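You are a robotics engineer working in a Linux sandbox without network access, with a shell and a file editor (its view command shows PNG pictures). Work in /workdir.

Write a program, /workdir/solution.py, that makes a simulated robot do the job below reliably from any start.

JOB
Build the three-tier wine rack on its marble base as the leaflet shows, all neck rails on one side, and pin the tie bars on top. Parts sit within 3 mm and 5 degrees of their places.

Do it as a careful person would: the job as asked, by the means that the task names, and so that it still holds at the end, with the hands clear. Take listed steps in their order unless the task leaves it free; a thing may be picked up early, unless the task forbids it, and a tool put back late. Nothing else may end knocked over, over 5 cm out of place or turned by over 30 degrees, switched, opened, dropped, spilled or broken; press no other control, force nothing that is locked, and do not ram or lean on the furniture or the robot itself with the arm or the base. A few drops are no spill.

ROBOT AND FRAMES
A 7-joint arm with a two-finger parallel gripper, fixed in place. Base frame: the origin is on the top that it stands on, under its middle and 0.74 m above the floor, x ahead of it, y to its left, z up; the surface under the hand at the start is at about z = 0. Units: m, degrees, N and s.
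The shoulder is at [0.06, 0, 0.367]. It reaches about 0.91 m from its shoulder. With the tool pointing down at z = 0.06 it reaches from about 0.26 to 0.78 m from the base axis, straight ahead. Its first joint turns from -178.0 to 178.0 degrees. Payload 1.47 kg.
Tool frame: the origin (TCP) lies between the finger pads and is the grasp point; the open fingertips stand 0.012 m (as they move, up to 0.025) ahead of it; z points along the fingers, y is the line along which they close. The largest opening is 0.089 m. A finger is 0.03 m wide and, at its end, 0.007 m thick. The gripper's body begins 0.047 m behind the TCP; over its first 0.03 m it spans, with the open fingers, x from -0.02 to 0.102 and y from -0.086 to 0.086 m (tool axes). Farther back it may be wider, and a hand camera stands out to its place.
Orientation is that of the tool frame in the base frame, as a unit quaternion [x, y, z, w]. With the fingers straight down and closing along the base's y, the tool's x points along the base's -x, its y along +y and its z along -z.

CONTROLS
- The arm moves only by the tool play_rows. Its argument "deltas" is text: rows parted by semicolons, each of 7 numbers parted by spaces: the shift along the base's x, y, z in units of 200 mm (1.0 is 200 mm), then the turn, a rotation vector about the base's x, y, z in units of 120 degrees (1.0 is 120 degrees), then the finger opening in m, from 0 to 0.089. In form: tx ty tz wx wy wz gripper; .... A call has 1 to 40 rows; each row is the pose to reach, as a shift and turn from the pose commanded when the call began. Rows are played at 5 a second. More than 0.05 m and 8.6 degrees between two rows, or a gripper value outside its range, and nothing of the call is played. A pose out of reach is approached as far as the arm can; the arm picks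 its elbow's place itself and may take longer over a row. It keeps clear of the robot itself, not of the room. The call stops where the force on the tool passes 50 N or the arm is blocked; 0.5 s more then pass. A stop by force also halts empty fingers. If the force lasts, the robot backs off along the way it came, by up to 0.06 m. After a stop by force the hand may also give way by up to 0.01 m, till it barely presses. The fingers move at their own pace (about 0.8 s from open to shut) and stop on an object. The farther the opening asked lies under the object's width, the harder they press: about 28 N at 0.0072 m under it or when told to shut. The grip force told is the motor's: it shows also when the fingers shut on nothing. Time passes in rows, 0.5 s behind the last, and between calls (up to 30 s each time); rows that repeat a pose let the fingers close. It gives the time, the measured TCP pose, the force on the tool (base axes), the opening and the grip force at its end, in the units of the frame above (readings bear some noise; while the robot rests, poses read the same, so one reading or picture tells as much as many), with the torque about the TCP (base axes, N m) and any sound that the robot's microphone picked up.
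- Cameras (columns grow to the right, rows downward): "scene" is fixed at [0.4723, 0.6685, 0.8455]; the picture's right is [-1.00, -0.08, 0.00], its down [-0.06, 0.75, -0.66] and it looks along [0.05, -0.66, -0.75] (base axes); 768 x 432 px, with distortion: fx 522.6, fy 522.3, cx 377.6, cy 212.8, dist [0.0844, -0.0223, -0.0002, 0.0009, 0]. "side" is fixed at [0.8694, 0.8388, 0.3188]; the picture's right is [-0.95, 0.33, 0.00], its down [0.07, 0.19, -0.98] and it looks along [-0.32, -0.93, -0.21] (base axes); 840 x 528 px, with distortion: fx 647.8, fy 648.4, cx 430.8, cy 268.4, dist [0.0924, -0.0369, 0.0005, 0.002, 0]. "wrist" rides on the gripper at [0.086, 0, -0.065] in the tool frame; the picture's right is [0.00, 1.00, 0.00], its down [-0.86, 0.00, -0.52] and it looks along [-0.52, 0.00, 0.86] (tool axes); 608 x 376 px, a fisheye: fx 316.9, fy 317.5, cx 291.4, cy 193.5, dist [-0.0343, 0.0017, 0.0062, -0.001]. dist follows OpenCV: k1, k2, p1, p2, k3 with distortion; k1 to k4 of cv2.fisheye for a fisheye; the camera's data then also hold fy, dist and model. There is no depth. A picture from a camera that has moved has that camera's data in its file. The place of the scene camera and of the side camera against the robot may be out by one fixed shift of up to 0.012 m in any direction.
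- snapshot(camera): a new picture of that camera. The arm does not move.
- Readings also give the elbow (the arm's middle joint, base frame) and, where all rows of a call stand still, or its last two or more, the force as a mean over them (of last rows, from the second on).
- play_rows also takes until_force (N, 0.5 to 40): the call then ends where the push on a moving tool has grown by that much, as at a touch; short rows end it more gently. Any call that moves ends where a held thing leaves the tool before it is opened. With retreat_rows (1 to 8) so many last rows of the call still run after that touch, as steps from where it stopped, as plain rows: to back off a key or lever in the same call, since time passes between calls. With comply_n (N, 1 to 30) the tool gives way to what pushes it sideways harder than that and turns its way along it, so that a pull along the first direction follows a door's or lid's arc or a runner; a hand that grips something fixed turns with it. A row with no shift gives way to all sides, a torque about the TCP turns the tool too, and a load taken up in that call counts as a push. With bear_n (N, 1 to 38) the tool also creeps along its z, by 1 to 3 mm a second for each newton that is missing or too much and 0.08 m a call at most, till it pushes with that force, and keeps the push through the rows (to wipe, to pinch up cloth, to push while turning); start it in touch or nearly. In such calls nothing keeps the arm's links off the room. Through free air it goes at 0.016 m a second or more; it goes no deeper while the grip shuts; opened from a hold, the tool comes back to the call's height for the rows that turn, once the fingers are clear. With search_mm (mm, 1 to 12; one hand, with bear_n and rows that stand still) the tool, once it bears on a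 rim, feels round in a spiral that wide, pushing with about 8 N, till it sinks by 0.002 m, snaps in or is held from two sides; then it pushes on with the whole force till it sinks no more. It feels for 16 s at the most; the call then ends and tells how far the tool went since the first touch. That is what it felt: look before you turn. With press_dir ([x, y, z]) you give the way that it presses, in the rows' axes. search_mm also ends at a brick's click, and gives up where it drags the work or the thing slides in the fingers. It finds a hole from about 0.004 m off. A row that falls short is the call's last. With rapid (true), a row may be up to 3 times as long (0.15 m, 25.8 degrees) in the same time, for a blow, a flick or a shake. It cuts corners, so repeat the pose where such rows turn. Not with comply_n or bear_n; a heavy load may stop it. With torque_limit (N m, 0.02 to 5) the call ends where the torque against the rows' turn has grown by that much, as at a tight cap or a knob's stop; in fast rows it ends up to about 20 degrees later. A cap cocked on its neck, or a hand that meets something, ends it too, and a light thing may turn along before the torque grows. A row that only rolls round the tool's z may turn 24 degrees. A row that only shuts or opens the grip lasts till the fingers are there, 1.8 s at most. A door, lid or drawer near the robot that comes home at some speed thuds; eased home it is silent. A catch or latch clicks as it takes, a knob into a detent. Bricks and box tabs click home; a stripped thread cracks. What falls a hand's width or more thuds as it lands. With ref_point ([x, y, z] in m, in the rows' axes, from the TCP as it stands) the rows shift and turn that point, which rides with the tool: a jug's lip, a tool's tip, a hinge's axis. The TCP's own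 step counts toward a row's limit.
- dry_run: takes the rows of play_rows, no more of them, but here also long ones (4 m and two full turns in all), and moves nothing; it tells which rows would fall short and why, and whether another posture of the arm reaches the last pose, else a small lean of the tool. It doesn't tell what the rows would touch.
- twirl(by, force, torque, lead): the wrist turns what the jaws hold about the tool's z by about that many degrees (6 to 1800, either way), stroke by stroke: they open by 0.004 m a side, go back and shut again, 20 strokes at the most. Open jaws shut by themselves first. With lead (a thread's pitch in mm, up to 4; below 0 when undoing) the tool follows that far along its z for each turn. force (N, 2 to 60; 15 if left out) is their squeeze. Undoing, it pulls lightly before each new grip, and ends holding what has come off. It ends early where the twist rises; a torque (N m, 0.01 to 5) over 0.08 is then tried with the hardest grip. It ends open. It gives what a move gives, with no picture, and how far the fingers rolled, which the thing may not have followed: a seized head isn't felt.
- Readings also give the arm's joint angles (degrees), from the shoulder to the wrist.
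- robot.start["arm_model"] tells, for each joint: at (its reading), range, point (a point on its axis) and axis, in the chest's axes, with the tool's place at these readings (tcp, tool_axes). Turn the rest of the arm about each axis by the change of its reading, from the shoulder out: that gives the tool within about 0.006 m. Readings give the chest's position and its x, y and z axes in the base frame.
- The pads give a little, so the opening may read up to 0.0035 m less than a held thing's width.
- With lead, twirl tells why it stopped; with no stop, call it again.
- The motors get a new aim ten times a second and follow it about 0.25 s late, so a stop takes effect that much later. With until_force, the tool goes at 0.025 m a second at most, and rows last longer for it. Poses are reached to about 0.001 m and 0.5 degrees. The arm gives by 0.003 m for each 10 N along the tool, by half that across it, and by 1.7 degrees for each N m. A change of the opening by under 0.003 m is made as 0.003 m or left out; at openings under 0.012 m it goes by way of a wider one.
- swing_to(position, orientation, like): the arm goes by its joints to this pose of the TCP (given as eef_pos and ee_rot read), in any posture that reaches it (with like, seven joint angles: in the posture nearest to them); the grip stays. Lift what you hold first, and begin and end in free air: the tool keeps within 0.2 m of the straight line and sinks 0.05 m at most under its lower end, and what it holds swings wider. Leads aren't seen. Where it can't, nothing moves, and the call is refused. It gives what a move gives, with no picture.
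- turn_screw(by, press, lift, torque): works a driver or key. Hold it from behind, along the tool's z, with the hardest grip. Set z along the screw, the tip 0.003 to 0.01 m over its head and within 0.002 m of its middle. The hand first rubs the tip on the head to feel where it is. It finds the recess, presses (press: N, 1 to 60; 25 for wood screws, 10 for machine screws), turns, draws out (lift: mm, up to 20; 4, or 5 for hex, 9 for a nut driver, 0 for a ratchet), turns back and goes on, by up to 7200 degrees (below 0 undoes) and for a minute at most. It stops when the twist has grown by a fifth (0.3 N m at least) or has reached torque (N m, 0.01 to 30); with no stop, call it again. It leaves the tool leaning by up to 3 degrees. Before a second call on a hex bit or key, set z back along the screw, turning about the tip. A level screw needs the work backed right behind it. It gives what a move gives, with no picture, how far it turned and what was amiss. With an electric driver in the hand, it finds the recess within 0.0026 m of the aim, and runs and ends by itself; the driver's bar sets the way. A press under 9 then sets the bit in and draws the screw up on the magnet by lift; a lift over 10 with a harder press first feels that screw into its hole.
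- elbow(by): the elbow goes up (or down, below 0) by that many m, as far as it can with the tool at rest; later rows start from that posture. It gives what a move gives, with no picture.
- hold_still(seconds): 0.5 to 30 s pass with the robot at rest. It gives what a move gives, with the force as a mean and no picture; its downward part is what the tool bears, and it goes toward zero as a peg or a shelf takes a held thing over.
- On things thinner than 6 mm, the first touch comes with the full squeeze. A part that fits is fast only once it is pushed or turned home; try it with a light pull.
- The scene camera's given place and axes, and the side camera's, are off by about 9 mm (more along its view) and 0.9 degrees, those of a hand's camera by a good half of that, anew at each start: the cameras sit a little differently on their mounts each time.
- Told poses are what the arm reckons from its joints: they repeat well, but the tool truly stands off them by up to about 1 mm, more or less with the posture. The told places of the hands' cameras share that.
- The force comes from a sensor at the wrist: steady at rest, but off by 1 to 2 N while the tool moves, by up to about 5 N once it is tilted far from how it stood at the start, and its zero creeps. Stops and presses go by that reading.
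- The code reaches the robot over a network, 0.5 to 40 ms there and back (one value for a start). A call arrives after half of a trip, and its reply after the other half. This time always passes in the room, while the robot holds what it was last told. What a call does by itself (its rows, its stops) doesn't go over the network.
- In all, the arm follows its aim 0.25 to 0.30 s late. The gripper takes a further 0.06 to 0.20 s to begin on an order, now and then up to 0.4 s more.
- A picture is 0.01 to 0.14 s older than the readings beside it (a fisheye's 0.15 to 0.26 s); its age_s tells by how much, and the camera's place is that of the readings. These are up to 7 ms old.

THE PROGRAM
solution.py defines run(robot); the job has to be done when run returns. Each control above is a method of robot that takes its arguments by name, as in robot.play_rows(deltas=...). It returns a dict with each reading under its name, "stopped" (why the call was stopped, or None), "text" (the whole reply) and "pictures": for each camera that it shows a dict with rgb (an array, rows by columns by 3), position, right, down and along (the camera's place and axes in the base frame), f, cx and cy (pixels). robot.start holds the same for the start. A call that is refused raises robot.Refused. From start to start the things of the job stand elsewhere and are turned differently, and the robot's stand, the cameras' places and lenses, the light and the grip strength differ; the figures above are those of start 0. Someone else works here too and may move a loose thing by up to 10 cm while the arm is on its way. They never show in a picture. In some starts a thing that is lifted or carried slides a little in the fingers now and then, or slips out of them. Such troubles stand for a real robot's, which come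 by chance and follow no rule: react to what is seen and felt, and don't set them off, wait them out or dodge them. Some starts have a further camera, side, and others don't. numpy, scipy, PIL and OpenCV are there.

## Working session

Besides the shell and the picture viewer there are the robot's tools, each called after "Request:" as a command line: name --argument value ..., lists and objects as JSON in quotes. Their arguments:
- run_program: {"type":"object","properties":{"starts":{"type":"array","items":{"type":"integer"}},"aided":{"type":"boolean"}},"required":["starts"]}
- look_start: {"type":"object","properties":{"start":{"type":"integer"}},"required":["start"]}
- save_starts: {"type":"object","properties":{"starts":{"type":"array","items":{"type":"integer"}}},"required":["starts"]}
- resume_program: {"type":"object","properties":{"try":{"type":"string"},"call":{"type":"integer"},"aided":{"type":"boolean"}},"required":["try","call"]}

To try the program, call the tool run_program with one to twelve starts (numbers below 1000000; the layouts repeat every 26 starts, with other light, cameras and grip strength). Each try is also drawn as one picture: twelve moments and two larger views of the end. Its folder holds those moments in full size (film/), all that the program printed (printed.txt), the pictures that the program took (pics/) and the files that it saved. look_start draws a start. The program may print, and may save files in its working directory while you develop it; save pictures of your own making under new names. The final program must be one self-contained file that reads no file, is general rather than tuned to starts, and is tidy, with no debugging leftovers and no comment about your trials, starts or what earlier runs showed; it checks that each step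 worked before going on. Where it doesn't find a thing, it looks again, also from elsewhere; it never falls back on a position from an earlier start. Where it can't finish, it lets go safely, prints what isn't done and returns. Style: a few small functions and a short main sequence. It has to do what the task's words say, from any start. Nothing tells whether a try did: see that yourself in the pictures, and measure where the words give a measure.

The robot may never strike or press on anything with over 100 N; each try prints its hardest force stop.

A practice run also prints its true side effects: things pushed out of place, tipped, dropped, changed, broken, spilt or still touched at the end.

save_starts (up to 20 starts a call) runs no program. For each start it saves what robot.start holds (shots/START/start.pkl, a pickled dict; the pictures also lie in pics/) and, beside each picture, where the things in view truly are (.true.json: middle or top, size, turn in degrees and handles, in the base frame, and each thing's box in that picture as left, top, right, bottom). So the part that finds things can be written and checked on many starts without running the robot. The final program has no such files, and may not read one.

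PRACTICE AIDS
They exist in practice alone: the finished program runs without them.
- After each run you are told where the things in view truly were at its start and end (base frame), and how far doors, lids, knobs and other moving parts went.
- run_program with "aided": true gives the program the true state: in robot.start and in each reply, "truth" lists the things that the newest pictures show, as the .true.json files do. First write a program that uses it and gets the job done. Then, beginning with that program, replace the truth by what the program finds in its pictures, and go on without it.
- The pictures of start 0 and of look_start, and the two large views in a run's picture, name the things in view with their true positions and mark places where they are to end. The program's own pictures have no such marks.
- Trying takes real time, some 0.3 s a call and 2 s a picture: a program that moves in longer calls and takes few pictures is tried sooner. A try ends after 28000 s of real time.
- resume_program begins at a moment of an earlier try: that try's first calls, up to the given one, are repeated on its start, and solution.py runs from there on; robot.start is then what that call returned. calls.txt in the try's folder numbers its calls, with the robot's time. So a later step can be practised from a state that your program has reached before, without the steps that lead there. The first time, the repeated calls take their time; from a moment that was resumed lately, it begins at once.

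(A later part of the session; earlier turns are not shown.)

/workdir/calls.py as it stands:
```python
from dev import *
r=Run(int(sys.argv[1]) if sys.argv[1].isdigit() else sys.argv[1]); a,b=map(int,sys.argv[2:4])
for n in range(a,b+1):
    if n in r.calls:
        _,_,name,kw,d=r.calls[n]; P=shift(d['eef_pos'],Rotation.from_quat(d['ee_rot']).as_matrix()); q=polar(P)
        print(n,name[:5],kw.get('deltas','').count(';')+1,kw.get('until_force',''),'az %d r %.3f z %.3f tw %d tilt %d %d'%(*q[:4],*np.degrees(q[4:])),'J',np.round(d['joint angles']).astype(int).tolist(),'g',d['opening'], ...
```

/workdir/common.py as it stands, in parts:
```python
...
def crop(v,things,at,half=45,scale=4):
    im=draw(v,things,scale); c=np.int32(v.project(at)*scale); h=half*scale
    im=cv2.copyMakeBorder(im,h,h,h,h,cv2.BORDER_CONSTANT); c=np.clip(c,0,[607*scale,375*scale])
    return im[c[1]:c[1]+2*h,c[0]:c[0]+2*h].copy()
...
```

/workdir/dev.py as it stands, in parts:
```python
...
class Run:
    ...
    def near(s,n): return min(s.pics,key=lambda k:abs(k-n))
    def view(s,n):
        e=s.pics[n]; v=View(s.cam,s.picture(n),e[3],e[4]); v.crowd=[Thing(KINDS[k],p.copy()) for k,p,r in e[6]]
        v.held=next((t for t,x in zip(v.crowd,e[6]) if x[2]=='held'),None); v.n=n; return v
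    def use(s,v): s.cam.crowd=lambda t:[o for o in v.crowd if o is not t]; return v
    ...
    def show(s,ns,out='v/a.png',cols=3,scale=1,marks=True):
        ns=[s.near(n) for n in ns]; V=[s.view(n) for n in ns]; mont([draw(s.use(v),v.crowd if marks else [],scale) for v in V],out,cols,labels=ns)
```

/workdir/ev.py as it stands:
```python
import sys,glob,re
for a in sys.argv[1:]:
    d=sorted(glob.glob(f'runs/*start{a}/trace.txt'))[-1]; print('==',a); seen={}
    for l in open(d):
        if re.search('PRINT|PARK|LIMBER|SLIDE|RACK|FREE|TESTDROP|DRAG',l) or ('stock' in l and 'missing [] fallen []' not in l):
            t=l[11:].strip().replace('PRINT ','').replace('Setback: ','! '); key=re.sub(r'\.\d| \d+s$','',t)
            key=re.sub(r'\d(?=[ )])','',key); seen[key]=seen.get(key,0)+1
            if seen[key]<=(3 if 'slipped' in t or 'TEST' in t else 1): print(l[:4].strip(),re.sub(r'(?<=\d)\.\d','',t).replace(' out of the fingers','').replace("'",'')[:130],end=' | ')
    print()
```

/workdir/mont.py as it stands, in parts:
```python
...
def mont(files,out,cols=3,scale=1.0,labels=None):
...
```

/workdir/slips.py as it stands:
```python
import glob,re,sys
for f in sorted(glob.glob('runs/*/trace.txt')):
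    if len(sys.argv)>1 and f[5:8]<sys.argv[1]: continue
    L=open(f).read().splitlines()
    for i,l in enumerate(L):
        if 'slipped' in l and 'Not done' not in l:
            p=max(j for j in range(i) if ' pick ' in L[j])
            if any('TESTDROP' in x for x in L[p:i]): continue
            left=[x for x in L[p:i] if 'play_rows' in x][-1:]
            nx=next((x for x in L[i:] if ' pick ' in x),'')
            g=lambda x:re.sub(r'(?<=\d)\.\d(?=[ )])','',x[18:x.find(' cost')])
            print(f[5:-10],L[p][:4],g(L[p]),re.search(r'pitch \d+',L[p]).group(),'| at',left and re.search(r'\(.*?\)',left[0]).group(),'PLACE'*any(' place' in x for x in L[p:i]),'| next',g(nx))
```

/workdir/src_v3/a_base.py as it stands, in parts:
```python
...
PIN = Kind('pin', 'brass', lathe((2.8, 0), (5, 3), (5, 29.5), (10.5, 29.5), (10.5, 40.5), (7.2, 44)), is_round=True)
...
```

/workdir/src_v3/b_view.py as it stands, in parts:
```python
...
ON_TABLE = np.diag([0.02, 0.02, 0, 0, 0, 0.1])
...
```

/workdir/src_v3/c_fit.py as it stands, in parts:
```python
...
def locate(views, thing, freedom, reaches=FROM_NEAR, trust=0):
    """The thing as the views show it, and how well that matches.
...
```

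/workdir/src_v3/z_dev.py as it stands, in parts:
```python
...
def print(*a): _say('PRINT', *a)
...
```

Request:
run_program --starts '[254,255,256,257,258,259,260,261,262,263,264,265]'

```text
start 254: the program ran to its end; ended at 840 s after 401 calls; force stops 0; side effects: none; picture: runs/016_start254/film.png
truly, at the start (base frame, m): marble base middle [0.28, 0.401, 0.018], turned -91.0 degrees; neck rail middle [0.094, 0.693, 0.02], turned -34.0 degrees; belly rail middle [0.378, 0.68, 0.02], turned -88.0 degrees; rack post middle [0.33, 0.17, 0.053], turned -83.0 degrees; rack post middle [0.336, 0.119, 0.053], turned -83.0 degrees; rack post middle [0.343, 0.067, 0.053], turned -83.0 degrees; rack post middle [0.349, 0.015, 0.053], turned -83.0 degrees; neck rail middle [0.256, 0.678, 0.02], turned -94.0 degrees; belly rail middle [0.428, 0.707, 0.02], turned -88.0 degrees; rack post middle [0.382, 0.176, 0.053], turned -83.0 degrees; rack post middle [0.388, 0.125, 0.053], turned -83.0 degrees; rack post middle [0.394, 0.073, 0.053], turned -83.0 degrees; rack post middle [0.4, 0.021, 0.053], turned -83.0 degrees; neck rail middle [0.314, 0.706, 0.02], turned -90.0 degrees; belly rail middle [0.475, 0.572, 0.02], turned -94.0 degrees; tie bar middle [0.121, 0.479, 0.007], turned -129.0 degrees
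truly, at the end (base frame, m): marble base middle [0.28, 0.401, 0.018], turned -91.0 degrees; neck rail middle [0.225, 0.402, 0.244], turned -91.0 degrees; belly rail middle [0.335, 0.4, 0.04], turned -91.0 degrees; rack post middle [0.333, 0.298, 0.091], turned -90.0 degrees; rack post middle [0.335, 0.502, 0.091], turned -75.0 degrees; rack post middle [0.226, 0.504, 0.193], turned -60.0 degrees; rack post middle [0.336, 0.503, 0.193], turned -31.0 degrees; neck rail middle [0.225, 0.402, 0.142], turned -90.0 degrees; belly rail middle [0.335, 0.401, 0.244], turned 90.0 degrees; rack post middle [0.224, 0.3, 0.091], turned -76.0 degrees; rack post middle [0.226, 0.504, 0.091], turned -60.0 degrees; rack post middle [0.225, 0.3, 0.193], turned -76.0 degrees; rack post middle [0.333, 0.299, 0.193], turned -45.0 degrees; neck rail middle [0.225, 0.402, 0.04], turned -91.0 degrees; belly rail middle [0.335, 0.401, 0.142], turned -90.0 degrees; tie bar middle [0.281, 0.504, 0.271], turned 179.0 degrees
built 20 calls 401 setbacks 0

start 255: the program ran to its end; ended at 886 s after 413 calls; force stops 0; side effects: none; picture: runs/016_start255/film.png
truly, at the start (base frame, m): marble base middle [0.487, -0.231, 0.018], turned 76.0 degrees; neck rail middle [0.628, -0.141, 0.02], turned 92.0 degrees; belly rail middle [0.832, -0.167, 0.02], turned 176.0 degrees; rack post middle [0.317, -0.205, 0.053], turned -172.0 degrees; rack post middle [0.265, -0.213, 0.053], turned -172.0 degrees; rack post middle [0.214, -0.22, 0.053], turned -172.0 degrees; rack post middle [0.162, -0.228, 0.053], turned -172.0 degrees; neck rail middle [0.762, 0.074, 0.02], turned 158.0 degrees; belly rail middle [0.805, -0.227, 0.02], turned -173.0 degrees; rack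 post middle [0.324, -0.257, 0.053], turned -172.0 degrees; rack post middle [0.273, -0.264, 0.053], turned -172.0 degrees; rack post middle [0.221, -0.272, 0.053], turned -172.0 degrees; rack post middle [0.17, -0.279, 0.053], turned -172.0 degrees; neck rail middle [0.825, -0.107, 0.02], turned 179.0 degrees; belly rail middle [0.803, -0.279, 0.02], turned -177.0 degrees; tie bar middle [0.365, 0.134, 0.007], turned 165.0 degrees
truly, at the end (base frame, m): marble base middle [0.487, -0.231, 0.018], turned 76.0 degrees; neck rail middle [0.433, -0.217, 0.04], turned 76.0 degrees; belly rail middle [0.541, -0.244, 0.142], turned 76.0 degrees; rack post middle [0.516, -0.343, 0.091], turned -180.0 degrees; rack post middle [0.565, -0.146, 0.091], turned -149.0 degrees; rack post middle [0.458, -0.118, 0.193], turned -151.0 degrees; rack post middle [0.566, -0.146, 0.193], turned -118.0 degrees; neck rail middle [0.434, -0.217, 0.244], turned 76.0 degrees; belly rail middle [0.541, -0.245, 0.04], turned 76.0 degrees; rack post middle [0.407, -0.317, 0.091], turned -179.0 degrees; rack post middle [0.457, -0.118, 0.091], turned -150.0 degrees; rack post middle [0.409, -0.316, 0.193], turned -179.0 degrees; rack post middle [0.516, -0.343, 0.193], turned -148.0 degrees; neck rail middle [0.433, -0.218, 0.142], turned 76.0 degrees; belly rail middle [0.541, -0.244, 0.244], turned 76.0 degrees; tie bar middle [0.513, -0.132, 0.271], turned 166.0 degrees
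built 20 calls 413 setbacks 0

start 256: the program ran to its end; ended at 865 s after 401 calls; force stops 0; side effects: none; picture: runs/016_start256/film.png
truly, at the start (base frame, m): marble base middle [0.464, 0.168, 0.018], turned 90.0 degrees; neck rail middle [0.734, 0.386, 0.02], turned 180.0 degrees; belly rail middle [0.82, 0.211, 0.02], turned -147.0 degrees; rack post middle [0.374, -0.091, 0.053], turned -146.0 degrees; rack post middle [0.33, -0.12, 0.053], turned -146.0 degrees; rack post middle [0.287, -0.149, 0.053], turned -146.0 degrees; rack post middle [0.244, -0.177, 0.053], turned -146.0 degrees; neck rail middle [0.76, 0.253, 0.02], turned -158.0 degrees; belly rail middle [0.634, -0.076, 0.02], turned -141.0 degrees; rack post middle [0.402, -0.134, 0.053], turned -146.0 degrees; rack post middle [0.359, -0.163, 0.053], turned -146.0 degrees; rack post middle [0.316, -0.192, 0.053], turned -146.0 degrees; rack post middle [0.272, -0.221, 0.053], turned -146.0 degrees; neck rail middle [0.851, 0.141, 0.02], turned 34.0 degrees; belly rail middle [0.879, 0.065, 0.02], turned -153.0 degrees; tie bar middle [0.248, 0.067, 0.007], turned -165.0 degrees
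truly, at the end (base frame, m): marble base middle [0.464, 0.168, 0.018], turned 90.0 degrees; neck rail middle [0.409, 0.168, 0.04], turned 90.0 degrees; belly rail middle [0.518, 0.169, 0.04], turned -90.0 degrees; rack post middle [0.519, 0.067, 0.091], turned -120.0 degrees; rack post middle [0.518, 0.271, 0.091], turned -105.0 degrees; rack post middle [0.408, 0.271, 0.193], turned -90.0 degrees; rack post middle [0.518, 0.271, 0.193], turned -74.0 degrees; neck rail middle [0.409, 0.169, 0.244], turned -90.0 degrees; belly rail middle [0.518, 0.169, 0.244], turned -90.0 degrees; rack post middle [0.409, 0.066, 0.091], turned -120.0 degrees; rack post middle [0.409, 0.27, 0.091], turned -90.0 degrees; rack post middle [0.41, 0.067, 0.193], turned -120.0 degrees; rack post middle [0.52, 0.068, 0.193], turned -90.0 degrees; neck rail middle [0.409, 0.168, 0.142], turned 90.0 degrees; belly rail middle [0.519, 0.17, 0.142], turned 90.0 degrees; tie bar middle [0.464, 0.272, 0.271], turned 180.0 degrees
built 20 calls 401 setbacks 0

start 257: the program ran to its end; ended at 932 s after 421 calls; force stops 0; side effects: none; picture: runs/016_start257/film.png
truly, at the start (base frame, m): marble base middle [0.367, 0.311, 0.018], turned -125.0 degrees; neck rail middle [0.184, 0.501, 0.02], turned -140.0 degrees; belly rail middle [0.578, 0.517, 0.02], turned -121.0 degrees; rack post middle [0.477, 0.128, 0.053], turned -102.0 degrees; rack post middle [0.466, 0.077, 0.053], turned -102.0 degrees; rack post middle [0.456, 0.026, 0.053], turned -102.0 degrees; rack post middle [0.445, -0.025, 0.053], turned -102.0 degrees; neck rail middle [0.455, 0.703, 0.02], turned -97.0 degrees; belly rail middle [0.537, 0.32, 0.02], turned -129.0 degrees; rack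 post middle [0.527, 0.117, 0.053], turned -102.0 degrees; rack post middle [0.517, 0.066, 0.053], turned -102.0 degrees; rack post middle [0.507, 0.015, 0.053], turned -102.0 degrees; rack post middle [0.496, -0.036, 0.053], turned -102.0 degrees; neck rail middle [0.517, 0.595, 0.02], turned -114.0 degrees; belly rail middle [0.675, 0.545, 0.02], turned 50.0 degrees; tie bar middle [0.23, -0.012, 0.007], turned -35.0 degrees
truly, at the end (base frame, m): marble base middle [0.367, 0.311, 0.018], turned -125.0 degrees; neck rail middle [0.322, 0.343, 0.142], turned -125.0 degrees; belly rail middle [0.413, 0.28, 0.04], turned -125.0 degrees; rack post middle [0.265, 0.259, 0.091], turned -80.0 degrees; rack post middle [0.381, 0.426, 0.091], turned -80.0 degrees; rack post middle [0.38, 0.426, 0.193], turned -80.0 degrees; rack post middle [0.471, 0.364, 0.193], turned -64.0 degrees; neck rail middle [0.322, 0.343, 0.244], turned 55.0 degrees; belly rail middle [0.412, 0.28, 0.142], turned -125.0 degrees; rack post middle [0.354, 0.197, 0.091], turned -95.0 degrees; rack post middle [0.471, 0.363, 0.091], turned -94.0 degrees; rack post middle [0.263, 0.259, 0.193], turned -80.0 degrees; rack post middle [0.353, 0.196, 0.193], turned -50.0 degrees; neck rail middle [0.322, 0.343, 0.04], turned -125.0 degrees; belly rail middle [0.412, 0.28, 0.244], turned -125.0 degrees; tie bar middle [0.309, 0.228, 0.271], turned -35.0 degrees
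built 20 calls 421 setbacks 0

start 258: the program ran to its end; ended at 850 s after 407 calls; force stops 0; side effects: none; picture: runs/016_start258/film.png
truly, at the start (base frame, m): marble base middle [0.449, -0.223, 0.018], turned -104.0 degrees; neck rail middle [0.694, -0.101, 0.02], turned 0.0 degrees; belly rail middle [0.696, -0.321, 0.02], turned 176.0 degrees; rack post middle [0.29, -0.288, 0.053], turned 170.0 degrees; rack post middle [0.239, -0.279, 0.053], turned 170.0 degrees; rack post middle [0.187, -0.271, 0.053], turned 170.0 degrees; rack post middle [0.136, -0.262, 0.053], turned 170.0 degrees; neck rail middle [0.712, -0.192, 0.02], turned 161.0 degrees; belly rail middle [0.712, -0.365, 0.02], turned 174.0 degrees; rack post middle [0.281, -0.339, 0.053], turned 170.0 degrees; rack post middle [0.23, -0.331, 0.053], turned 170.0 degrees; rack post middle [0.179, -0.322, 0.053], turned 170.0 degrees; rack post middle [0.127, -0.313, 0.053], turned 170.0 degrees; neck rail middle [0.706, -0.261, 0.02], turned -4.0 degrees; belly rail middle [0.713, -0.417, 0.02], turned 179.0 degrees; tie bar middle [0.201, -0.047, 0.007], turned 72.0 degrees
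truly, at the end (base frame, m): marble base middle [0.449, -0.223, 0.018], turned -104.0 degrees; neck rail middle [0.396, -0.21, 0.244], turned -104.0 degrees; belly rail middle [0.502, -0.237, 0.244], turned 76.0 degrees; rack post middle [0.37, -0.308, 0.091], turned -180.0 degrees; rack post middle [0.528, -0.138, 0.091], turned -148.0 degrees; rack post middle [0.421, -0.111, 0.193], turned -151.0 degrees; rack post middle [0.528, -0.138, 0.193], turned -134.0 degrees; neck rail middle [0.396, -0.21, 0.142], turned 75.0 degrees; belly rail middle [0.503, -0.237, 0.142], turned 75.0 degrees; rack post middle [0.478, -0.335, 0.091], turned -180.0 degrees; rack post middle [0.421, -0.111, 0.091], turned -149.0 degrees; rack post middle [0.37, -0.308, 0.193], turned -180.0 degrees; rack post middle [0.476, -0.336, 0.193], turned -149.0 degrees; neck rail middle [0.396, -0.21, 0.04], turned -104.0 degrees; belly rail middle [0.503, -0.236, 0.04], turned 76.0 degrees; tie bar middle [0.423, -0.322, 0.271], turned -14.0 degrees
built 20 calls 407 setbacks 1

start 259: the program ran to its end; ended at 1414 s after 574 calls; force stops 0; side effects: none; picture: runs/016_start259/film.png
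truly, at the start (base frame, m): marble base middle [0.44, 0.143, 0.018], turned -48.0 degrees; neck rail middle [0.466, 0.405, 0.02], turned -53.0 degrees; belly rail middle [0.76, 0.264, 0.02], turned -132.0 degrees; rack post middle [0.339, -0.049, 0.053], turned -130.0 degrees; rack post middle [0.305, -0.088, 0.053], turned -130.0 degrees; rack post middle [0.272, -0.128, 0.053], turned -130.0 degrees; rack post middle [0.238, -0.168, 0.053], turned -130.0 degrees; neck rail middle [0.649, 0.349, 0.02], turned -138.0 degrees; belly rail middle [0.625, -0.074, 0.02], turned -162.0 degrees; rack post middle [0.379, -0.082, 0.053], turned -130.0 degrees; rack post middle [0.345, -0.122, 0.053], turned -130.0 degrees; rack post middle [0.311, -0.162, 0.053], turned -130.0 degrees; rack post middle [0.278, -0.201, 0.053], turned -130.0 degrees; neck rail middle [0.704, 0.313, 0.02], turned -143.0 degrees; belly rail middle [0.76, 0.179, 0.02], turned -142.0 degrees; tie bar middle [0.281, 0.276, 0.007], turned 31.0 degrees
truly, at the end (base frame, m): marble base middle [0.44, 0.143, 0.018], turned -48.0 degrees; neck rail middle [0.4, 0.107, 0.04], turned 132.0 degrees; belly rail middle [0.482, 0.18, 0.142], turned 132.0 degrees; rack post middle [0.549, 0.104, 0.091], turned -122.0 degrees; rack post middle [0.413, 0.256, 0.091], turned -93.0 degrees; rack post middle [0.332, 0.183, 0.193], turned -108.0 degrees; rack post middle [0.414, 0.257, 0.193], turned -49.0 degrees; neck rail middle [0.4, 0.107, 0.244], turned 132.0 degrees; belly rail middle [0.482, 0.18, 0.244], turned 132.0 degrees; rack post middle [0.468, 0.031, 0.091], turned -138.0 degrees; rack post middle [0.332, 0.184, 0.091], turned -108.0 degrees; rack post middle [0.467, 0.031, 0.193], turned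 -139.0 degrees; rack post middle [0.55, 0.104, 0.193], turned -79.0 degrees; neck rail middle [0.4, 0.107, 0.142], turned 132.0 degrees; belly rail middle [0.481, 0.18, 0.04], turned 132.0 degrees; tie bar middle [0.509, 0.067, 0.271], turned 41.0 degrees
built 19 calls 574 setbacks 8

start 260: the program ran to its end; ended at 804 s after 371 calls; force stops 0; side effects: none; picture: runs/016_start260/film.png
truly, at the start (base frame, m): marble base middle [0.462, -0.002, 0.018], turned -139.0 degrees; neck rail middle [0.441, 0.267, 0.02], turned 24.0 degrees; belly rail middle [0.746, 0.135, 0.02], turned -156.0 degrees; rack post middle [0.384, -0.182, 0.053], turned -138.0 degrees; rack post middle [0.346, -0.217, 0.053], turned -138.0 degrees; rack post middle [0.307, -0.252, 0.053], turned -138.0 degrees; rack post middle [0.269, -0.287, 0.053], turned -138.0 degrees; neck rail middle [0.637, 0.244, 0.02], turned -120.0 degrees; belly rail middle [0.757, 0.026, 0.02], turned 49.0 degrees; rack post middle [0.419, -0.221, 0.053], turned -138.0 degrees; rack post middle [0.381, -0.255, 0.053], turned -138.0 degrees; rack post middle [0.342, -0.29, 0.053], turned -138.0 degrees; rack post middle [0.303, -0.325, 0.053], turned -138.0 degrees; neck rail middle [0.683, 0.184, 0.02], turned -138.0 degrees; belly rail middle [0.648, -0.24, 0.02], turned 118.0 degrees; tie bar middle [0.14, -0.335, 0.007], turned 174.0 degrees
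truly, at the end (base frame, m): marble base middle [0.462, -0.002, 0.018], turned -139.0 degrees; neck rail middle [0.426, 0.039, 0.04], turned 41.0 degrees; belly rail middle [0.499, -0.044, 0.04], turned -139.0 degrees; rack post middle [0.35, -0.029, 0.091], turned -139.0 degrees; rack post middle [0.575, 0.023, 0.091], turned -139.0 degrees; rack post middle [0.575, 0.024, 0.193], turned -94.0 degrees; rack post middle [0.503, 0.107, 0.193], turned -33.0 degrees; neck rail middle [0.426, 0.039, 0.244], turned -139.0 degrees; belly rail middle [0.498, -0.044, 0.142], turned 41.0 degrees; rack post middle [0.422, -0.111, 0.091], turned -153.0 degrees; rack post middle [0.502, 0.106, 0.091], turned -123.0 degrees; rack post middle [0.422, -0.111, 0.193], turned -109.0 degrees; rack post middle [0.349, -0.029, 0.193], turned -49.0 degrees; neck rail middle [0.426, 0.039, 0.142], turned -139.0 degrees; belly rail middle [0.499, -0.044, 0.244], turned -139.0 degrees; tie bar middle [0.386, -0.071, 0.271], turned 131.0 degrees
built 20 calls 371 setbacks 0

start 261: the program ran to its end; ended at 1445 s after 574 calls; force stops 0; side effects: none; picture: runs/016_start261/film.png
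truly, at the start (base frame, m): marble base middle [0.416, -0.294, 0.018], turned 172.0 degrees; neck rail middle [0.728, -0.113, 0.02], turned -27.0 degrees; belly rail middle [0.711, -0.361, 0.02], turned 173.0 degrees; rack post middle [0.16, -0.324, 0.053], turned 161.0 degrees; rack post middle [0.111, -0.307, 0.053], turned 161.0 degrees; rack post middle [0.062, -0.289, 0.053], turned 161.0 degrees; rack post middle [0.013, -0.272, 0.053], turned 161.0 degrees; neck rail middle [0.747, -0.233, 0.02], turned 164.0 degrees; belly rail middle [0.699, -0.412, 0.02], turned 171.0 degrees; rack post middle [0.143, -0.373, 0.053], turned 161.0 degrees; rack post middle [0.094, -0.356, 0.053], turned 161.0 degrees; rack post middle [0.045, -0.338, 0.053], turned 161.0 degrees; rack post middle [-0.004, -0.321, 0.053], turned 161.0 degrees; neck rail middle [0.718, -0.311, 0.02], turned 175.0 degrees; belly rail middle [0.546, -0.469, 0.02], turned -15.0 degrees; tie bar middle [0.404, -0.131, 0.007], turned -33.0 degrees
truly, at the end (base frame, m): marble base middle [0.416, -0.294, 0.018], turned 172.0 degrees; neck rail middle [0.408, -0.348, 0.142], turned -8.0 degrees; belly rail middle [0.423, -0.24, 0.142], turned 172.0 degrees; rack post middle [0.525, -0.254, 0.091], turned -158.0 degrees; rack post middle [0.323, -0.225, 0.091], turned -173.0 degrees; rack post middle [0.307, -0.334, 0.193], turned 171.0 degrees; rack post middle [0.322, -0.226, 0.193], turned -143.0 degrees; neck rail middle [0.408, -0.347, 0.244], turned 172.0 degrees; belly rail middle [0.423, -0.24, 0.244], turned -8.0 degrees; rack post middle [0.509, -0.362, 0.091], turned -173.0 degrees; rack post middle [0.307, -0.334, 0.091], turned 172.0 degrees; rack post middle [0.509, -0.362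, 0.193], turned -173.0 degrees; rack post middle [0.524, -0.254, 0.193], turned -128.0 degrees; neck rail middle [0.408, -0.348, 0.04], turned 172.0 degrees; belly rail middle [0.424, -0.24, 0.04], turned -8.0 degrees; tie bar middle [0.314, -0.28, 0.271], turned -98.0 degrees
built 17 calls 574 setbacks 10

start 262: the program ran to its end; ended at 1035 s after 456 calls; force stops 0; side effects: none; picture: runs/016_start262/film.png
truly, at the start (base frame, m): marble base middle [0.416, -0.369, 0.018], turned 83.0 degrees; neck rail middle [0.472, -0.098, 0.02], turned 24.0 degrees; belly rail middle [0.676, -0.355, 0.02], turned 178.0 degrees; rack post middle [0.237, -0.351, 0.053], turned 178.0 degrees; rack post middle [0.185, -0.35, 0.053], turned 178.0 degrees; rack post middle [0.133, -0.349, 0.053], turned 178.0 degrees; rack post middle [0.081, -0.347, 0.053], turned 178.0 degrees; neck rail middle [0.695, -0.239, 0.02], turned -177.0 degrees; belly rail middle [0.657, -0.4, 0.02], turned -179.0 degrees; rack post middle [0.236, -0.403, 0.053], turned 178.0 degrees; rack post middle [0.184, -0.402, 0.053], turned 178.0 degrees; rack post middle [0.132, -0.401, 0.053], turned 178.0 degrees; rack post middle [0.08, -0.399, 0.053], turned 178.0 degrees; neck rail middle [0.706, -0.293, 0.02], turned 178.0 degrees; belly rail middle [0.707, -0.473, 0.02], turned -179.0 degrees; tie bar middle [0.192, -0.11, 0.007], turned 139.0 degrees
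truly, at the end (base frame, m): marble base middle [0.416, -0.369, 0.018], turned 83.0 degrees; neck rail middle [0.361, -0.363, 0.142], turned -97.0 degrees; belly rail middle [0.471, -0.376, 0.04], turned 83.0 degrees; rack post middle [0.458, -0.477, 0.091], turned 173.0 degrees; rack post middle [0.483, -0.274, 0.091], turned -172.0 degrees; rack post middle [0.373, -0.261, 0.193], turned -172.0 degrees; rack post middle [0.482, -0.275, 0.193], turned -127.0 degrees; neck rail middle [0.362, -0.363, 0.04], turned 83.0 degrees; belly rail middle [0.47, -0.376, 0.142], turned 83.0 degrees; rack post middle [0.35, -0.464, 0.091], turned 172.0 degrees; rack post middle [0.374, -0.261, 0.091], turned -172.0 degrees; rack post middle [0.35, -0.464, 0.193], turned 173.0 degrees; rack post middle [0.458, -0.477, 0.193], turned -142.0 degrees; neck rail middle [0.361, -0.362, 0.244], turned 83.0 degrees; belly rail middle [0.47, -0.377, 0.244], turned 83.0 degrees; tie bar middle [0.404, -0.47, 0.271], turned 173.0 degrees
built 20 calls 456 setbacks 1

start 263: the program ran to its end; ended at 871 s after 407 calls; force stops 0; side effects: none; picture: runs/016_start263/film.png
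truly, at the start (base frame, m): marble base middle [0.13, 0.323, 0.018], turned -167.0 degrees; neck rail middle [0.056, 0.598, 0.02], turned 104.0 degrees; belly rail middle [0.278, 0.7, 0.02], turned -83.0 degrees; rack post middle [0.361, 0.131, 0.053], turned -46.0 degrees; rack post middle [0.397, 0.094, 0.053], turned -46.0 degrees; rack post middle [0.433, 0.057, 0.053], turned -46.0 degrees; rack post middle [0.47, 0.019, 0.053], turned -46.0 degrees; neck rail middle [0.165, 0.579, 0.02], turned -76.0 degrees; belly rail middle [0.343, 0.64, 0.02], turned -84.0 degrees; rack post middle [0.398, 0.167, 0.053], turned -46.0 degrees; rack post middle [0.434, 0.13, 0.053], turned -46.0 degrees; rack post middle [0.47, 0.093, 0.053], turned -46.0 degrees; rack post middle [0.507, 0.056, 0.053], turned -46.0 degrees; neck rail middle [0.231, 0.643, 0.02], turned -82.0 degrees; belly rail middle [0.391, 0.65, 0.02], turned -83.0 degrees; tie bar middle [0.173, 0.142, 0.007], turned -47.0 degrees
truly, at the end (base frame, m): marble base middle [0.13, 0.323, 0.018], turned -167.0 degrees; neck rail middle [0.118, 0.377, 0.04], turned 13.0 degrees; belly rail middle [0.142, 0.27, 0.04], turned 12.0 degrees; rack post middle [0.242, 0.292, 0.193], turned -18.0 degrees; rack post middle [0.217, 0.4, 0.193], turned 28.0 degrees; rack post middle [0.242, 0.292, 0.091], turned 12.0 degrees; rack post middle [0.043, 0.248, 0.091], turned 42.0 degrees; neck rail middle [0.118, 0.378, 0.244], turned -168.0 degrees; belly rail middle [0.142, 0.27, 0.142], turned -168.0 degrees; rack post middle [0.042, 0.249, 0.193], turned 12.0 degrees; rack post middle [0.018, 0.356, 0.193], turned 57.0 degrees; rack post middle [0.218, 0.399, 0.091], turned 27.0 degrees; rack post middle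 [0.018, 0.356, 0.091], turned 58.0 degrees; neck rail middle [0.118, 0.377, 0.142], turned -168.0 degrees; belly rail middle [0.142, 0.27, 0.244], turned -168.0 degrees; tie bar middle [0.03, 0.302, 0.271], turned 103.0 degrees
built 20 calls 407 setbacks 0

start 264: the program ran to its end; ended at 1203 s after 506 calls; force stops 0; side effects: none; picture: runs/016_start264/film.png
truly, at the start (base frame, m): marble base middle [0.51, 0.198, 0.018], turned 124.0 degrees; neck rail middle [0.723, 0.29, 0.02], turned -145.0 degrees; belly rail middle [0.782, 0.27, 0.02], turned -140.0 degrees; rack post middle [0.457, -0.12, 0.053], turned -138.0 degrees; rack post middle [0.419, -0.155, 0.053], turned -138.0 degrees; rack post middle [0.38, -0.19, 0.053], turned -138.0 degrees; rack post middle [0.342, -0.225, 0.053], turned -138.0 degrees; neck rail middle [0.707, 0.412, 0.02], turned 15.0 degrees; belly rail middle [0.87, 0.149, 0.02], turned -138.0 degrees; rack post middle [0.492, -0.159, 0.053], turned -138.0 degrees; rack post middle [0.454, -0.194, 0.053], turned -138.0 degrees; rack post middle [0.415, -0.229, 0.053], turned -138.0 degrees; rack post middle [0.377, -0.264, 0.053], turned -138.0 degrees; neck rail middle [0.849, 0.252, 0.02], turned 34.0 degrees; belly rail middle [0.653, -0.11, 0.02], turned -22.0 degrees; tie bar middle [0.385, 0.082, 0.007], turned -43.0 degrees
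truly, at the end (base frame, m): marble base middle [0.51, 0.198, 0.018], turned 124.0 degrees; neck rail middle [0.465, 0.167, 0.142], turned 124.0 degrees; belly rail middle [0.556, 0.229, 0.04], turned 124.0 degrees; rack post middle [0.523, 0.083, 0.091], turned -131.0 degrees; rack post middle [0.499, 0.315, 0.091], turned -101.0 degrees; rack post middle [0.407, 0.252, 0.193], turned -101.0 degrees; rack post middle [0.498, 0.313, 0.193], turned -67.0 degrees; neck rail middle [0.464, 0.167, 0.04], turned -56.0 degrees; belly rail middle [0.555, 0.23, 0.244], turned -56.0 degrees; rack post middle [0.614, 0.146, 0.091], turned -116.0 degrees; rack post middle [0.408, 0.251, 0.091], turned -101.0 degrees; rack post middle [0.523, 0.083, 0.193], turned -107.0 degrees; rack post middle [0.614, 0.145, 0.193], turned -82.0 degrees; neck rail middle [0.465, 0.167, 0.244], turned -56.0 degrees; belly rail middle [0.556, 0.229, 0.142], turned -56.0 degrees; tie bar middle [0.568, 0.114, 0.271], turned 34.0 degrees
built 20 calls 506 setbacks 3

start 265: the program ran to its end; ended at 1114 s after 463 calls; force stops 0; side effects: none; picture: runs/016_start265/film.png
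truly, at the start (base frame, m): marble base middle [0.444, -0.305, 0.018], turned 178.0 degrees; neck rail middle [0.715, -0.27, 0.02], turned 165.0 degrees; belly rail middle [0.741, -0.396, 0.02], turned 172.0 degrees; rack post middle [0.264, -0.404, 0.053], turned 176.0 degrees; rack post middle [0.212, -0.4, 0.053], turned 176.0 degrees; rack post middle [0.161, -0.397, 0.053], turned 176.0 degrees; rack post middle [0.109, -0.393, 0.053], turned 176.0 degrees; neck rail middle [0.694, -0.077, 0.02], turned 20.0 degrees; belly rail middle [0.701, -0.458, 0.02], turned 178.0 degrees; rack post middle [0.261, -0.456, 0.053], turned 176.0 degrees; rack post middle [0.209, -0.452, 0.053], turned 176.0 degrees; rack post middle [0.157, -0.449, 0.053], turned 176.0 degrees; rack post middle [0.105, -0.445, 0.053], turned 176.0 degrees; neck rail middle [0.786, -0.345, 0.02], turned 175.0 degrees; belly rail middle [0.709, -0.503, 0.02], turned 176.0 degrees; tie bar middle [0.281, -0.066, 0.007], turned 86.0 degrees
truly, at the end (base frame, m): marble base middle [0.444, -0.305, 0.018], turned 178.0 degrees; neck rail middle [0.441, -0.36, 0.04], turned 177.0 degrees; belly rail middle [0.446, -0.251, 0.04], turned 177.0 degrees; rack post middle [0.543, -0.365, 0.091], turned -168.0 degrees; rack post middle [0.339, -0.356, 0.091], turned 178.0 degrees; rack post middle [0.543, -0.364, 0.193], turned -167.0 degrees; rack post middle [0.548, -0.255, 0.193], turned -133.0 degrees; neck rail middle [0.441, -0.36, 0.142], turned -2.0 degrees; belly rail middle [0.446, -0.251, 0.142], turned -3.0 degrees; rack post middle [0.549, -0.256, 0.091], turned -167.0 degrees; rack post middle [0.345, -0.247, 0.091], turned 178.0 degrees; rack post middle [0.339, -0.356, 0.193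], turned 177.0 degrees; rack post middle [0.344, -0.246, 0.193], turned -152.0 degrees; neck rail middle [0.441, -0.36, 0.244], turned 178.0 degrees; belly rail middle [0.446, -0.25, 0.244], turned 178.0 degrees; tie bar middle [0.546, -0.31, 0.271], turned 87.0 degrees
built 19 calls 463 setbacks 8
```

```bash
cd /workdir; python3 ev.py 258 259 261 262 264 265; python3 slips.py 016; cat mc/o1.txt mc/o2.txt
```

```text
== 258
49 ! the neck rail could not be gripped. | 94 PARK tie bar (200 -46 7) | 197 SLIDE (-1 0 4) 0 deg | 407 The wine rack is built and pinned. | 
== 259
53 stock 14 views; missing [pin] fallen [] 19s | 73 ! the neck rail slipped. | 82 stock 3 views; missing [] fallen [(neck rail, (637 361 11))] 4s | 118 PARK pin (145 80 22) | 118 PARK neck rail (637 361 11) | 135 PARK neck rail (312 -347 11) | 154 PARK tie bar (280 275 7) | 181 SLIDE (-0 0 4) 0 deg | 461 ! there is no pin that can be taken. | 468 stock 3 views; missing [pin] fallen [] 4s | 574 Not done, because there is no pin that can be taken. Still to be fitted: pin. | 
== 261
64 ! the belly rail slipped. | 94 PARK belly rail (710 -360 20) | 108 PARK belly rail (699 -411 20) | 302 ! the belly rail slipped. | 310 stock 2 views; missing [] fallen [(belly rail, (8 -486 11))] 4s | 310 PARK belly rail (8 -486 11) | 317 ! the belly rail slipped. | 345 PARK belly rail (537 -50 118) | 358 LIMBER [-174, -32, 89, 108, -11, 71, 79] | 383 SLIDE (-0 0 9) 0 deg | 462 ! the pin slipped. | 469 stock 3 views; missing [] fallen [(pin, (474 -457 8))] 3s | 469 PARK pin (474 -457 8) | 478 ! the pin could not be gripped. | 525 stock 3 views; missing [] fallen [(pin, (477 -461 8))] 3s | 525 PARK pin (477 -461 8) | 574 Not done, because the pin could not be gripped. Still to be fitted: pin, pin, pin. | 
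== 262
67 PARK belly rail (707 -473 20) | 85 PARK tie bar (191 -110 7) | 331 ! the pin slipped. | 344 stock 3 views; missing [] fallen [(pin, (301 -445 8))] 4s | 344 PARK pin (301 -445 8) | 456 The wine rack is built and pinned. | 
== 264
66 SLIDE (-1 0 3) 0 deg | 72 PARK neck rail (849 252 20) | 90 PARK belly rail (870 149 20) | 211 ! the post slipped. | 218 stock 3 views; missing [] fallen [(post, (452 42 11)), (pin, (559 18 8))] 3s | 218 PARK post (452 42 11) | 225 ! the post slipped. | 232 stock 3 views; missing [] fallen [(pin, (559 17 8)), (post, (483 55 11))] 2s | 232 PARK post (483 55 11) | 251 PARK pin (559 17 8) | 266 PARK pin (640 0 8) | 275 ! the pin slipped. | 284 stock 3 views; missing [] fallen [(pin, (646 5 8))] 2s | 506 The wine rack is built and pinned. | 
== 265
70 PARK neck rail (786 -344 20) | 87 PARK belly rail (701 -457 20) | 105 PARK belly rail (709 -503 20) | 400 ! the pin slipped. | 409 stock 3 views; missing [] fallen [(pin, (323 -452 11))] 4s | 409 PARK pin (323 -452 11) | 446 ! the pin is not where it was. | 457 stock 3 views; missing [] fallen [(pin, (415 -76 8))] 3s | 457 PARK pin (415 -76 8) | 463 ! out of reach, approached as far as the arm can. | 463 LIMBER [-2, 20, -9, 164, 176, 52, -175] | 463 ! there is no clear way. | 463 Not done, because there is no clear way. Still to be fitted: pin. | 
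016_start259   63 neck rail (649 348 20) up 1.00 pitch 0 | at (649.5 348.1 118.5)  | next neck rail (466 404 20) up 1.00
016_start261   56 belly rail (546 -468 20) up 1.00 pitch 0 | at (423.5 -238.8 99.5) PLACE | next belly rail (422 -271 40) up 1.00
016_start261  294 belly rail (4 -527 20) up 1.00 pitch 0 | at (4.6 -528.0 115.1)  | next belly rail (8 -486 11) up 0.00
016_start261  310 belly rail (8 -486 11) up 0.00 pitch 90 | at (-8.1 -487.2 89.6)  | next belly rail (7 -486 11) up 0.00
016_start261  454 pin (221 -429 22) up 1.00 pitch 0 | at (385.5 -351.7 357.5) PLACE | next pin (474 -457 8) up 0.21
016_start262  321 pin (137 -512 22) up 1.00 pitch 0 | at (243.2 -461.0 264.4) PLACE | next pin (301 -445 8) up 0.21
016_start264  203 post (415 -229 53) up 1.00 pitch 0 | at (520.9 9.2 247.9) PLACE | next post (452 42 11) up 0.00
016_start264  218 post (452 42 11) up 0.00 pitch 110 | at (454.8 54.6 91.1)  | next post (483 55 11) up 0.00
016_start264  266 pin (640 0 8) up 0.21 pitch 45 | at (626.7 -17.6 134.6)  | next pin (646 5 8) up 0.21
016_start265  393 pin (349 -437 22) up 1.00 pitch 20 | at (352.9 -443.8 158.6)  | next pin (323 -452 11) up 0.09
234 0 ti1.7 79s 20
209 1 P(be@2) P(be@2) ti1.6 390s 22
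236 2 be1.7 P(be@2) ti2.1 P(ti@2) 249s 22
237 3 ti3.8 P(ti@2) ti1.7 155s 21
212 4 ne1.7 P(ne@2) be2.1 P(be@2) ti1.6 334s 22
213 5 P(ne@2) be2.0 P(be@2) be2.0 P(be@2) ti1.8 358s 23
240 6 ti1.6 ti3.0 P(ti@15) 176s 21
215 7 P(ti@2) ti2.7 P(ti@2) 104s 22
216 8 P(be@2) ti1.6 ti1.7 113s 21
217 9 be1.8 P(be@2) be1.7 P(be@2) ti2.9 P(ti@2) 116s 23
218 10 be1.9 P(be@2) be1.7 P(be@2) 103s 22
219 11 be2.1 P(be@2) ti2.5 P(ti@2) 95s 22
220 12 P(be@2) ti2.0 P(ti@2) 89s 22
221 13 ti1.7 P(ti@2) be1.5 60s 21
222 14 P(be@2) ti1.9 P(ti@2) 108s 22
223 15 be1.8 P(be@2) 59s 21
224 16 ne1.5 P(be@2) be1.7 P(be@2) 112s 22
225 17 be1.9 P(be@2) P(ti@2) 77s 22
226 18 be1.9 ti2.3 80s 20
227 19  133s 20
228 20 P(be@2) 233s 21
229 21 P(be@2) P(be@2) 356s 22
230 22 P(ne@2) be1.6 P(be@2) ti1.6 152s 22
231 23 P(ne@2) be1.8 P(be@2) ti2.2 P(ti@2) 321s 23
232 24 ti3.8 P(ti@2) 288s 21
233 25 P(ti@2) FAIL 19 there is no pin that can be taken 353s 20
```

```bash
cd /workdir; export OMP_NUM_THREADS=1 OPENBLAS_NUM_THREADS=1; (python3 mc1.py > mc/o3.txt 2>&1 &); awk '$1>=462 && $1<=500' runs/016_start261/trace.txt | cut -c1-190 | grep -v " fit " ; echo; awk '$1>=409' runs/016_start265/trace.txt | cut -c1-190| grep -v " fit "; python3 calls.py 265 455 463; cat > t19.py <<'E'
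from dev import *
r=Run(261); r.show([465,467,469,473],'v/a.png',2)
E
python3 t19.py
```

```text
 462 1040.1    play_rows  stopped in row 10: the held th  thud (385.5 -351.7 357.5) F [-0.1, -0.1, -0.3] T [0.02, -0.04, 0.0] g 0.0 
 462 1040.1 PRINT Setback: the pin slipped out of the fingers.
 469 1055.3  stock 3 views; missing [] fallen [('pin', '(474.0 -457.8 8.8)')] 3s
 469 1055.3  PARK pin (474.0 -457.8 8.8)
 469 1055.3  pick pin (474.0 -457.8 8.8) up 0.21 cost 2.55 pitch 85 tip (-3.9 -1.0 36.8) open 0.036 aside (0.0 0.0) az -47 r 0.63 z 0.04 tw 52
 478 1106.4 PRINT Setback: the pin could not be gripped.
 487 1122.5  stock 3 views; missing [] fallen [('pin', '(475.1 -456.7 8.8)')] 3s
 487 1122.5  PARK pin (475.1 -456.7 8.8)
 487 1122.5  pick pin (475.1 -456.7 8.8) up 0.21 cost 2.54 pitch 85 tip (-3.9 -1.0 36.8) open 0.036 aside (0.0 0.0) az -47 r 0.63 z 0.04 tw 51
 496 1173.0 PRINT Setback: the pin could not be gripped.

 409  932.3  stock 3 views; missing [] fallen [('pin', '(323.5 -452.2 11.7)')] 4s
 409  932.3  PARK pin (323.5 -452.2 11.7)
 409  932.3  pick pin (323.5 -452.2 11.7) up 0.09 cost 2.77 pitch 45 tip (0.4 0.0 26.6) open 0.027 aside (0.0 0.0) az -62 r 0.53 z 0.03 tw 93
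 416  974.9  place
 421  990.0    play_rows 15    (449.3 -82.9 45.6) F [-2.6, -0.6, 9.2] T [0.02, -0.14, -0.02] g 0.0207 
 421  990.0    let go; on base (20.9 -225.2 23.3) gave (-1.4 0.2 -3.2)
 424  994.3 INSTALL 18 pin cpu 200
 424  994.3  pick pin (345.6 -182.5 22.0) up 1.00 cost 0.96 pitch 10 tip (3.6 3.6 32.1) open 0.036 aside (0.0 0.0) az -31 r 0.34 z 0.06 tw 76
 432 1032.7  place
 437 1045.0    play_rows 15    (344.9 -363.0 304.5) F [0.2, 0.1, 3.2] T [0.01, 0.04, 0.02] g 0.0205 
 437 1045.0    let go; on base (102.9 55.1 269.8) gave (-0.1 0.6 -1.3)
 441 1049.1 INSTALL 19 pin cpu 215
 441 1049.1  pick pin (431.7 -79.0 22.0) up 1.00 cost 0.59 pitch 0 tip (-0.0 0.0 32.0) open 0.036 aside (0.0 0.0) az -12 r 0.38 z 0.06 tw 0
 446 1060.6 PRINT Setback: the pin is not where it was.
 457 1079.8  stock 3 views; missing [] fallen [('pin', '(415.4 -76.1 8.8)')] 3s
 457 1079.8  PARK pin (415.4 -76.1 8.8)
 457 1079.8  pick pin (415.4 -76.1 8.8) up 0.21 cost 2.48 pitch 30 tip (-5.0 0.0 35.3) open 0.036 aside (6.9 -39.4) az -12 r 0.33 z 0.03 tw 1
 463 1114.5    play_rows 6  ['out of reach, approached as far as the arm can']  (385.2 -72.8 55.0) F [2.6, 0.1, 0.0] T [0.0, 0.25, -0.03] g 0.0357 [-2.2, 20.4, -9.7, 164.3, 176.0, 52.5, -175
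 463 1114.5 PRINT Setback: out of reach, approached as far as the arm can.
 463 1114.5  LIMBER [-2.2, 20.4, -9.7, 164.3, 176.0, 52.5, -175.6]
 463 1114.5 PRINT Setback: there is no clear way.
 463 1114.5 PRINT Setback: there is no clear way.
 463 1114.5 PRINT Setback: there is no clear way.
 463 1114.5 PRINT Setback: there is no clear way.
 463 1114.5 PRINT Setback: there is no clear way.
 463 1114.5 PRINT Not done, because there is no clear way. Still to be fitted: pin.
456 play_ 19  az -4 r 0.365 z 0.240 tw 102 tilt 9 1 J [-26, -11, 16, 144, 16, 51, -119] g 0.0888  
458 play_ 22  az -15 r 0.460 z 0.309 tw 26 tilt 7 -37 J [-28, -17, 17, 151, 51, 10, -70] g 0.0888  
459 play_ 14  az -18 r 0.350 z 0.134 tw 7 tilt 6 -47 J [-40, -1, 19, 165, 166, 32, -174] g 0.0888  
460 play_ 3  az -18 r 0.351 z 0.134 tw 7 tilt 6 -47 J [-40, -1, 19, 165, 166, 32, -174] g 0.0357  
462 play_ 22 6 az -13 r 0.335 z 0.056 tw 2 tilt 2 -47 J [-3, 20, -10, 164, 175, 52, -176] g 0.0357  
463 play_ 8 6 az -12 r 0.333 z 0.055 tw 2 tilt 2 -47 J [-2, 20, -10, 164, 176, 52, -176] g 0.0357  ['row 2 (row 2: joint 5, 7 at its end (1 is at the shoulder); short by 0.005 m and 1.0 degrees)']
```

View /workdir/v/a.png

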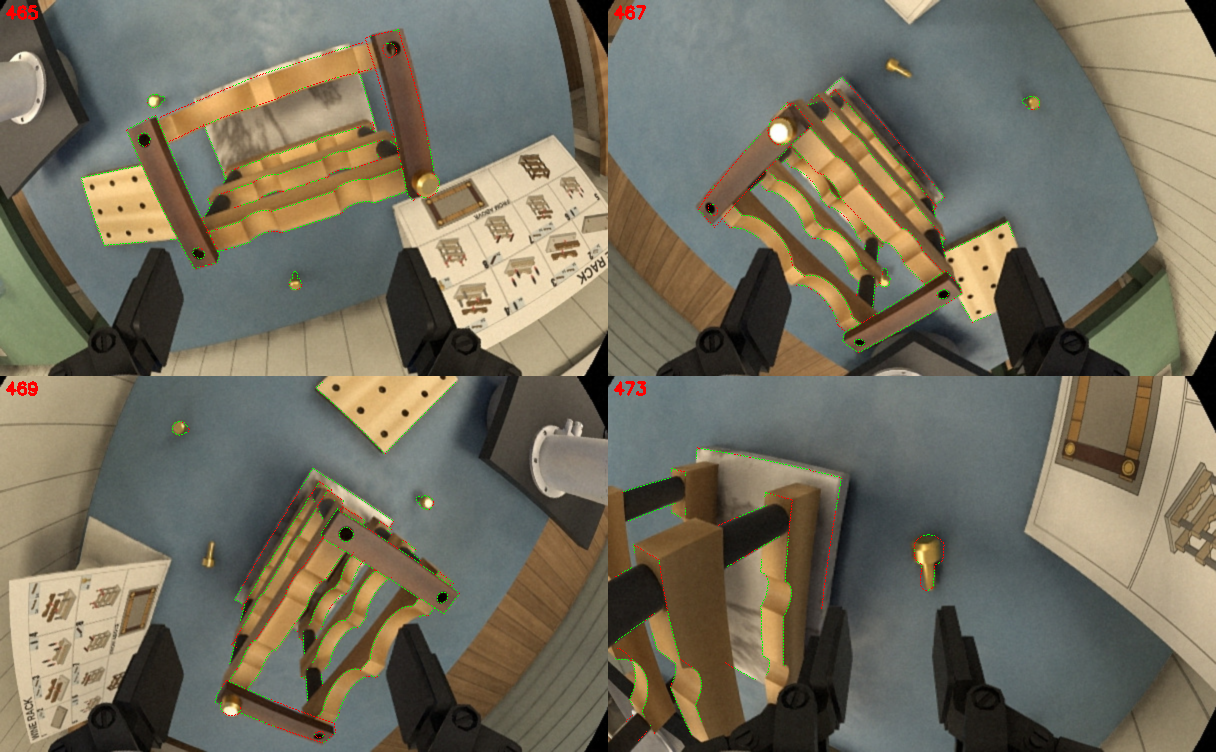

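```bash
cd /workdir; python3 calls.py 261 471 478; python3 calls.py 261 492 495;  awk '$1==473 || $1==491' runs/016_start261/trace.txt | cut -c1-120 | head -12; cat > t19.py <<'E'
from dev import *
r=Run(261); ims=[]
for n in (473,491,510):
    v=r.use(r.view(r.near(n))); t=[x for x in v.crowd if x.kind is PIN and not x.upright][0]
    ims.append(crop(v,[t],t.middle,40,5)); s=locate([v],t,ON_TABLE/4,trust=1); ims.append(crop(v,[s[0]],t.middle,40,5)); print(s[1])
mont(ims,'v/a.png',4)
E
python3 t19.py
```

```text
471 play_ 9  az -47 r 0.630 z 0.140 tw 52 tilt 14 7 J [-66, 53, 22, 73, -3, 65, -55] g 0.0888  
472 play_ 3  az -47 r 0.630 z 0.140 tw 52 tilt 14 7 J [-66, 53, 22, 73, -3, 65, -55] g 0.036  
474 play_ 22 6 az -47 r 0.629 z 0.040 tw 52 tilt 14 7 J [-66, 64, 21, 71, -6, 57, -56] g 0.036  
475 play_ 1 6 az -47 r 0.629 z 0.040 tw 52 tilt 14 7 J [-66, 64, 21, 71, -6, 57, -56] g 0.036  
476 play_ 3  az -47 r 0.631 z 0.044 tw 52 tilt 14 6 J [-66, 63, 21, 71, -6, 57, -56] g 0.0  
477 play_ 3  az -47 r 0.631 z 0.044 tw 52 tilt 14 7 J [-66, 63, 21, 71, -6, 57, -56] g 0.036  
478 play_ 9  az -47 r 0.629 z 0.140 tw 52 tilt 14 7 J [-66, 53, 22, 73, -4, 66, -55] g 0.036  
492 play_ 22 6 az -47 r 0.629 z 0.040 tw 52 tilt 14 7 J [-62, 63, 16, 71, -1, 57, -58] g 0.0356  
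493 play_ 1 6 az -47 r 0.629 z 0.040 tw 52 tilt 14 7 J [-62, 63, 16, 71, -1, 57, -58] g 0.0356  
494 play_ 3  az -47 r 0.632 z 0.044 tw 52 tilt 14 7 J [-62, 62, 16, 70, -1, 57, -58] g 0.0  
495 play_ 3  az -47 r 0.632 z 0.044 tw 52 tilt 14 7 J [-62, 62, 16, 70, -1, 57, -58] g 0.036  
 473 1094.4    fit pin  (0.0 -1.0 0.3) [ 0.  -0.  -0.2] m 0.36>0.42
 473 1094.4    fit pin  (-2.3 -0.7 -0.1) [ 0.  -0.  -0.1] m 0.25>0.26
 473 1094.4    fit pin  (-0.1 -0.1 0.0) [-0.  0.  0.] m 0.24>0.22
 473 1094.4    fit pin  (-0.0 0.3 -0.1) [-0.  0.  0.] m 0.25>0.30
 473 1094.4    fit pin  (1.6 0.0 0.2) [ 0. -0. -0.] m 0.20>0.32
 473 1094.4    fit pin  (-0.1 0.5 -0.1) [-0.  0.  0.] m 0.20>0.21
 473 1094.4    fit pin  (1.4 0.5 0.0) [-0.   0.   0.1] m 0.15>0.18
 473 1094.4    fit pin  (-0.6 0.8 -0.3) [-0.  0.  0.] m 0.12>0.19
 473 1094.4    fit pin  (-0.3 0.3 -0.1) [-0.  0.  0.] m 0.03>0.03
 491 1161.0    fit pin  (0.1 0.2 -0.0) [ 0.  -0.  -0.1] m 0.67>0.59
 491 1161.0    fit pin  (-3.9 -0.0 -0.5) [ 0. -0. -0.] m 0.27>0.61
 491 1161.0    fit pin  (4.1 0.2 0.5) [ 0.  -0.  -0.1] m 0.24>0.63
0.55
0.64
0.7326732673267327
```

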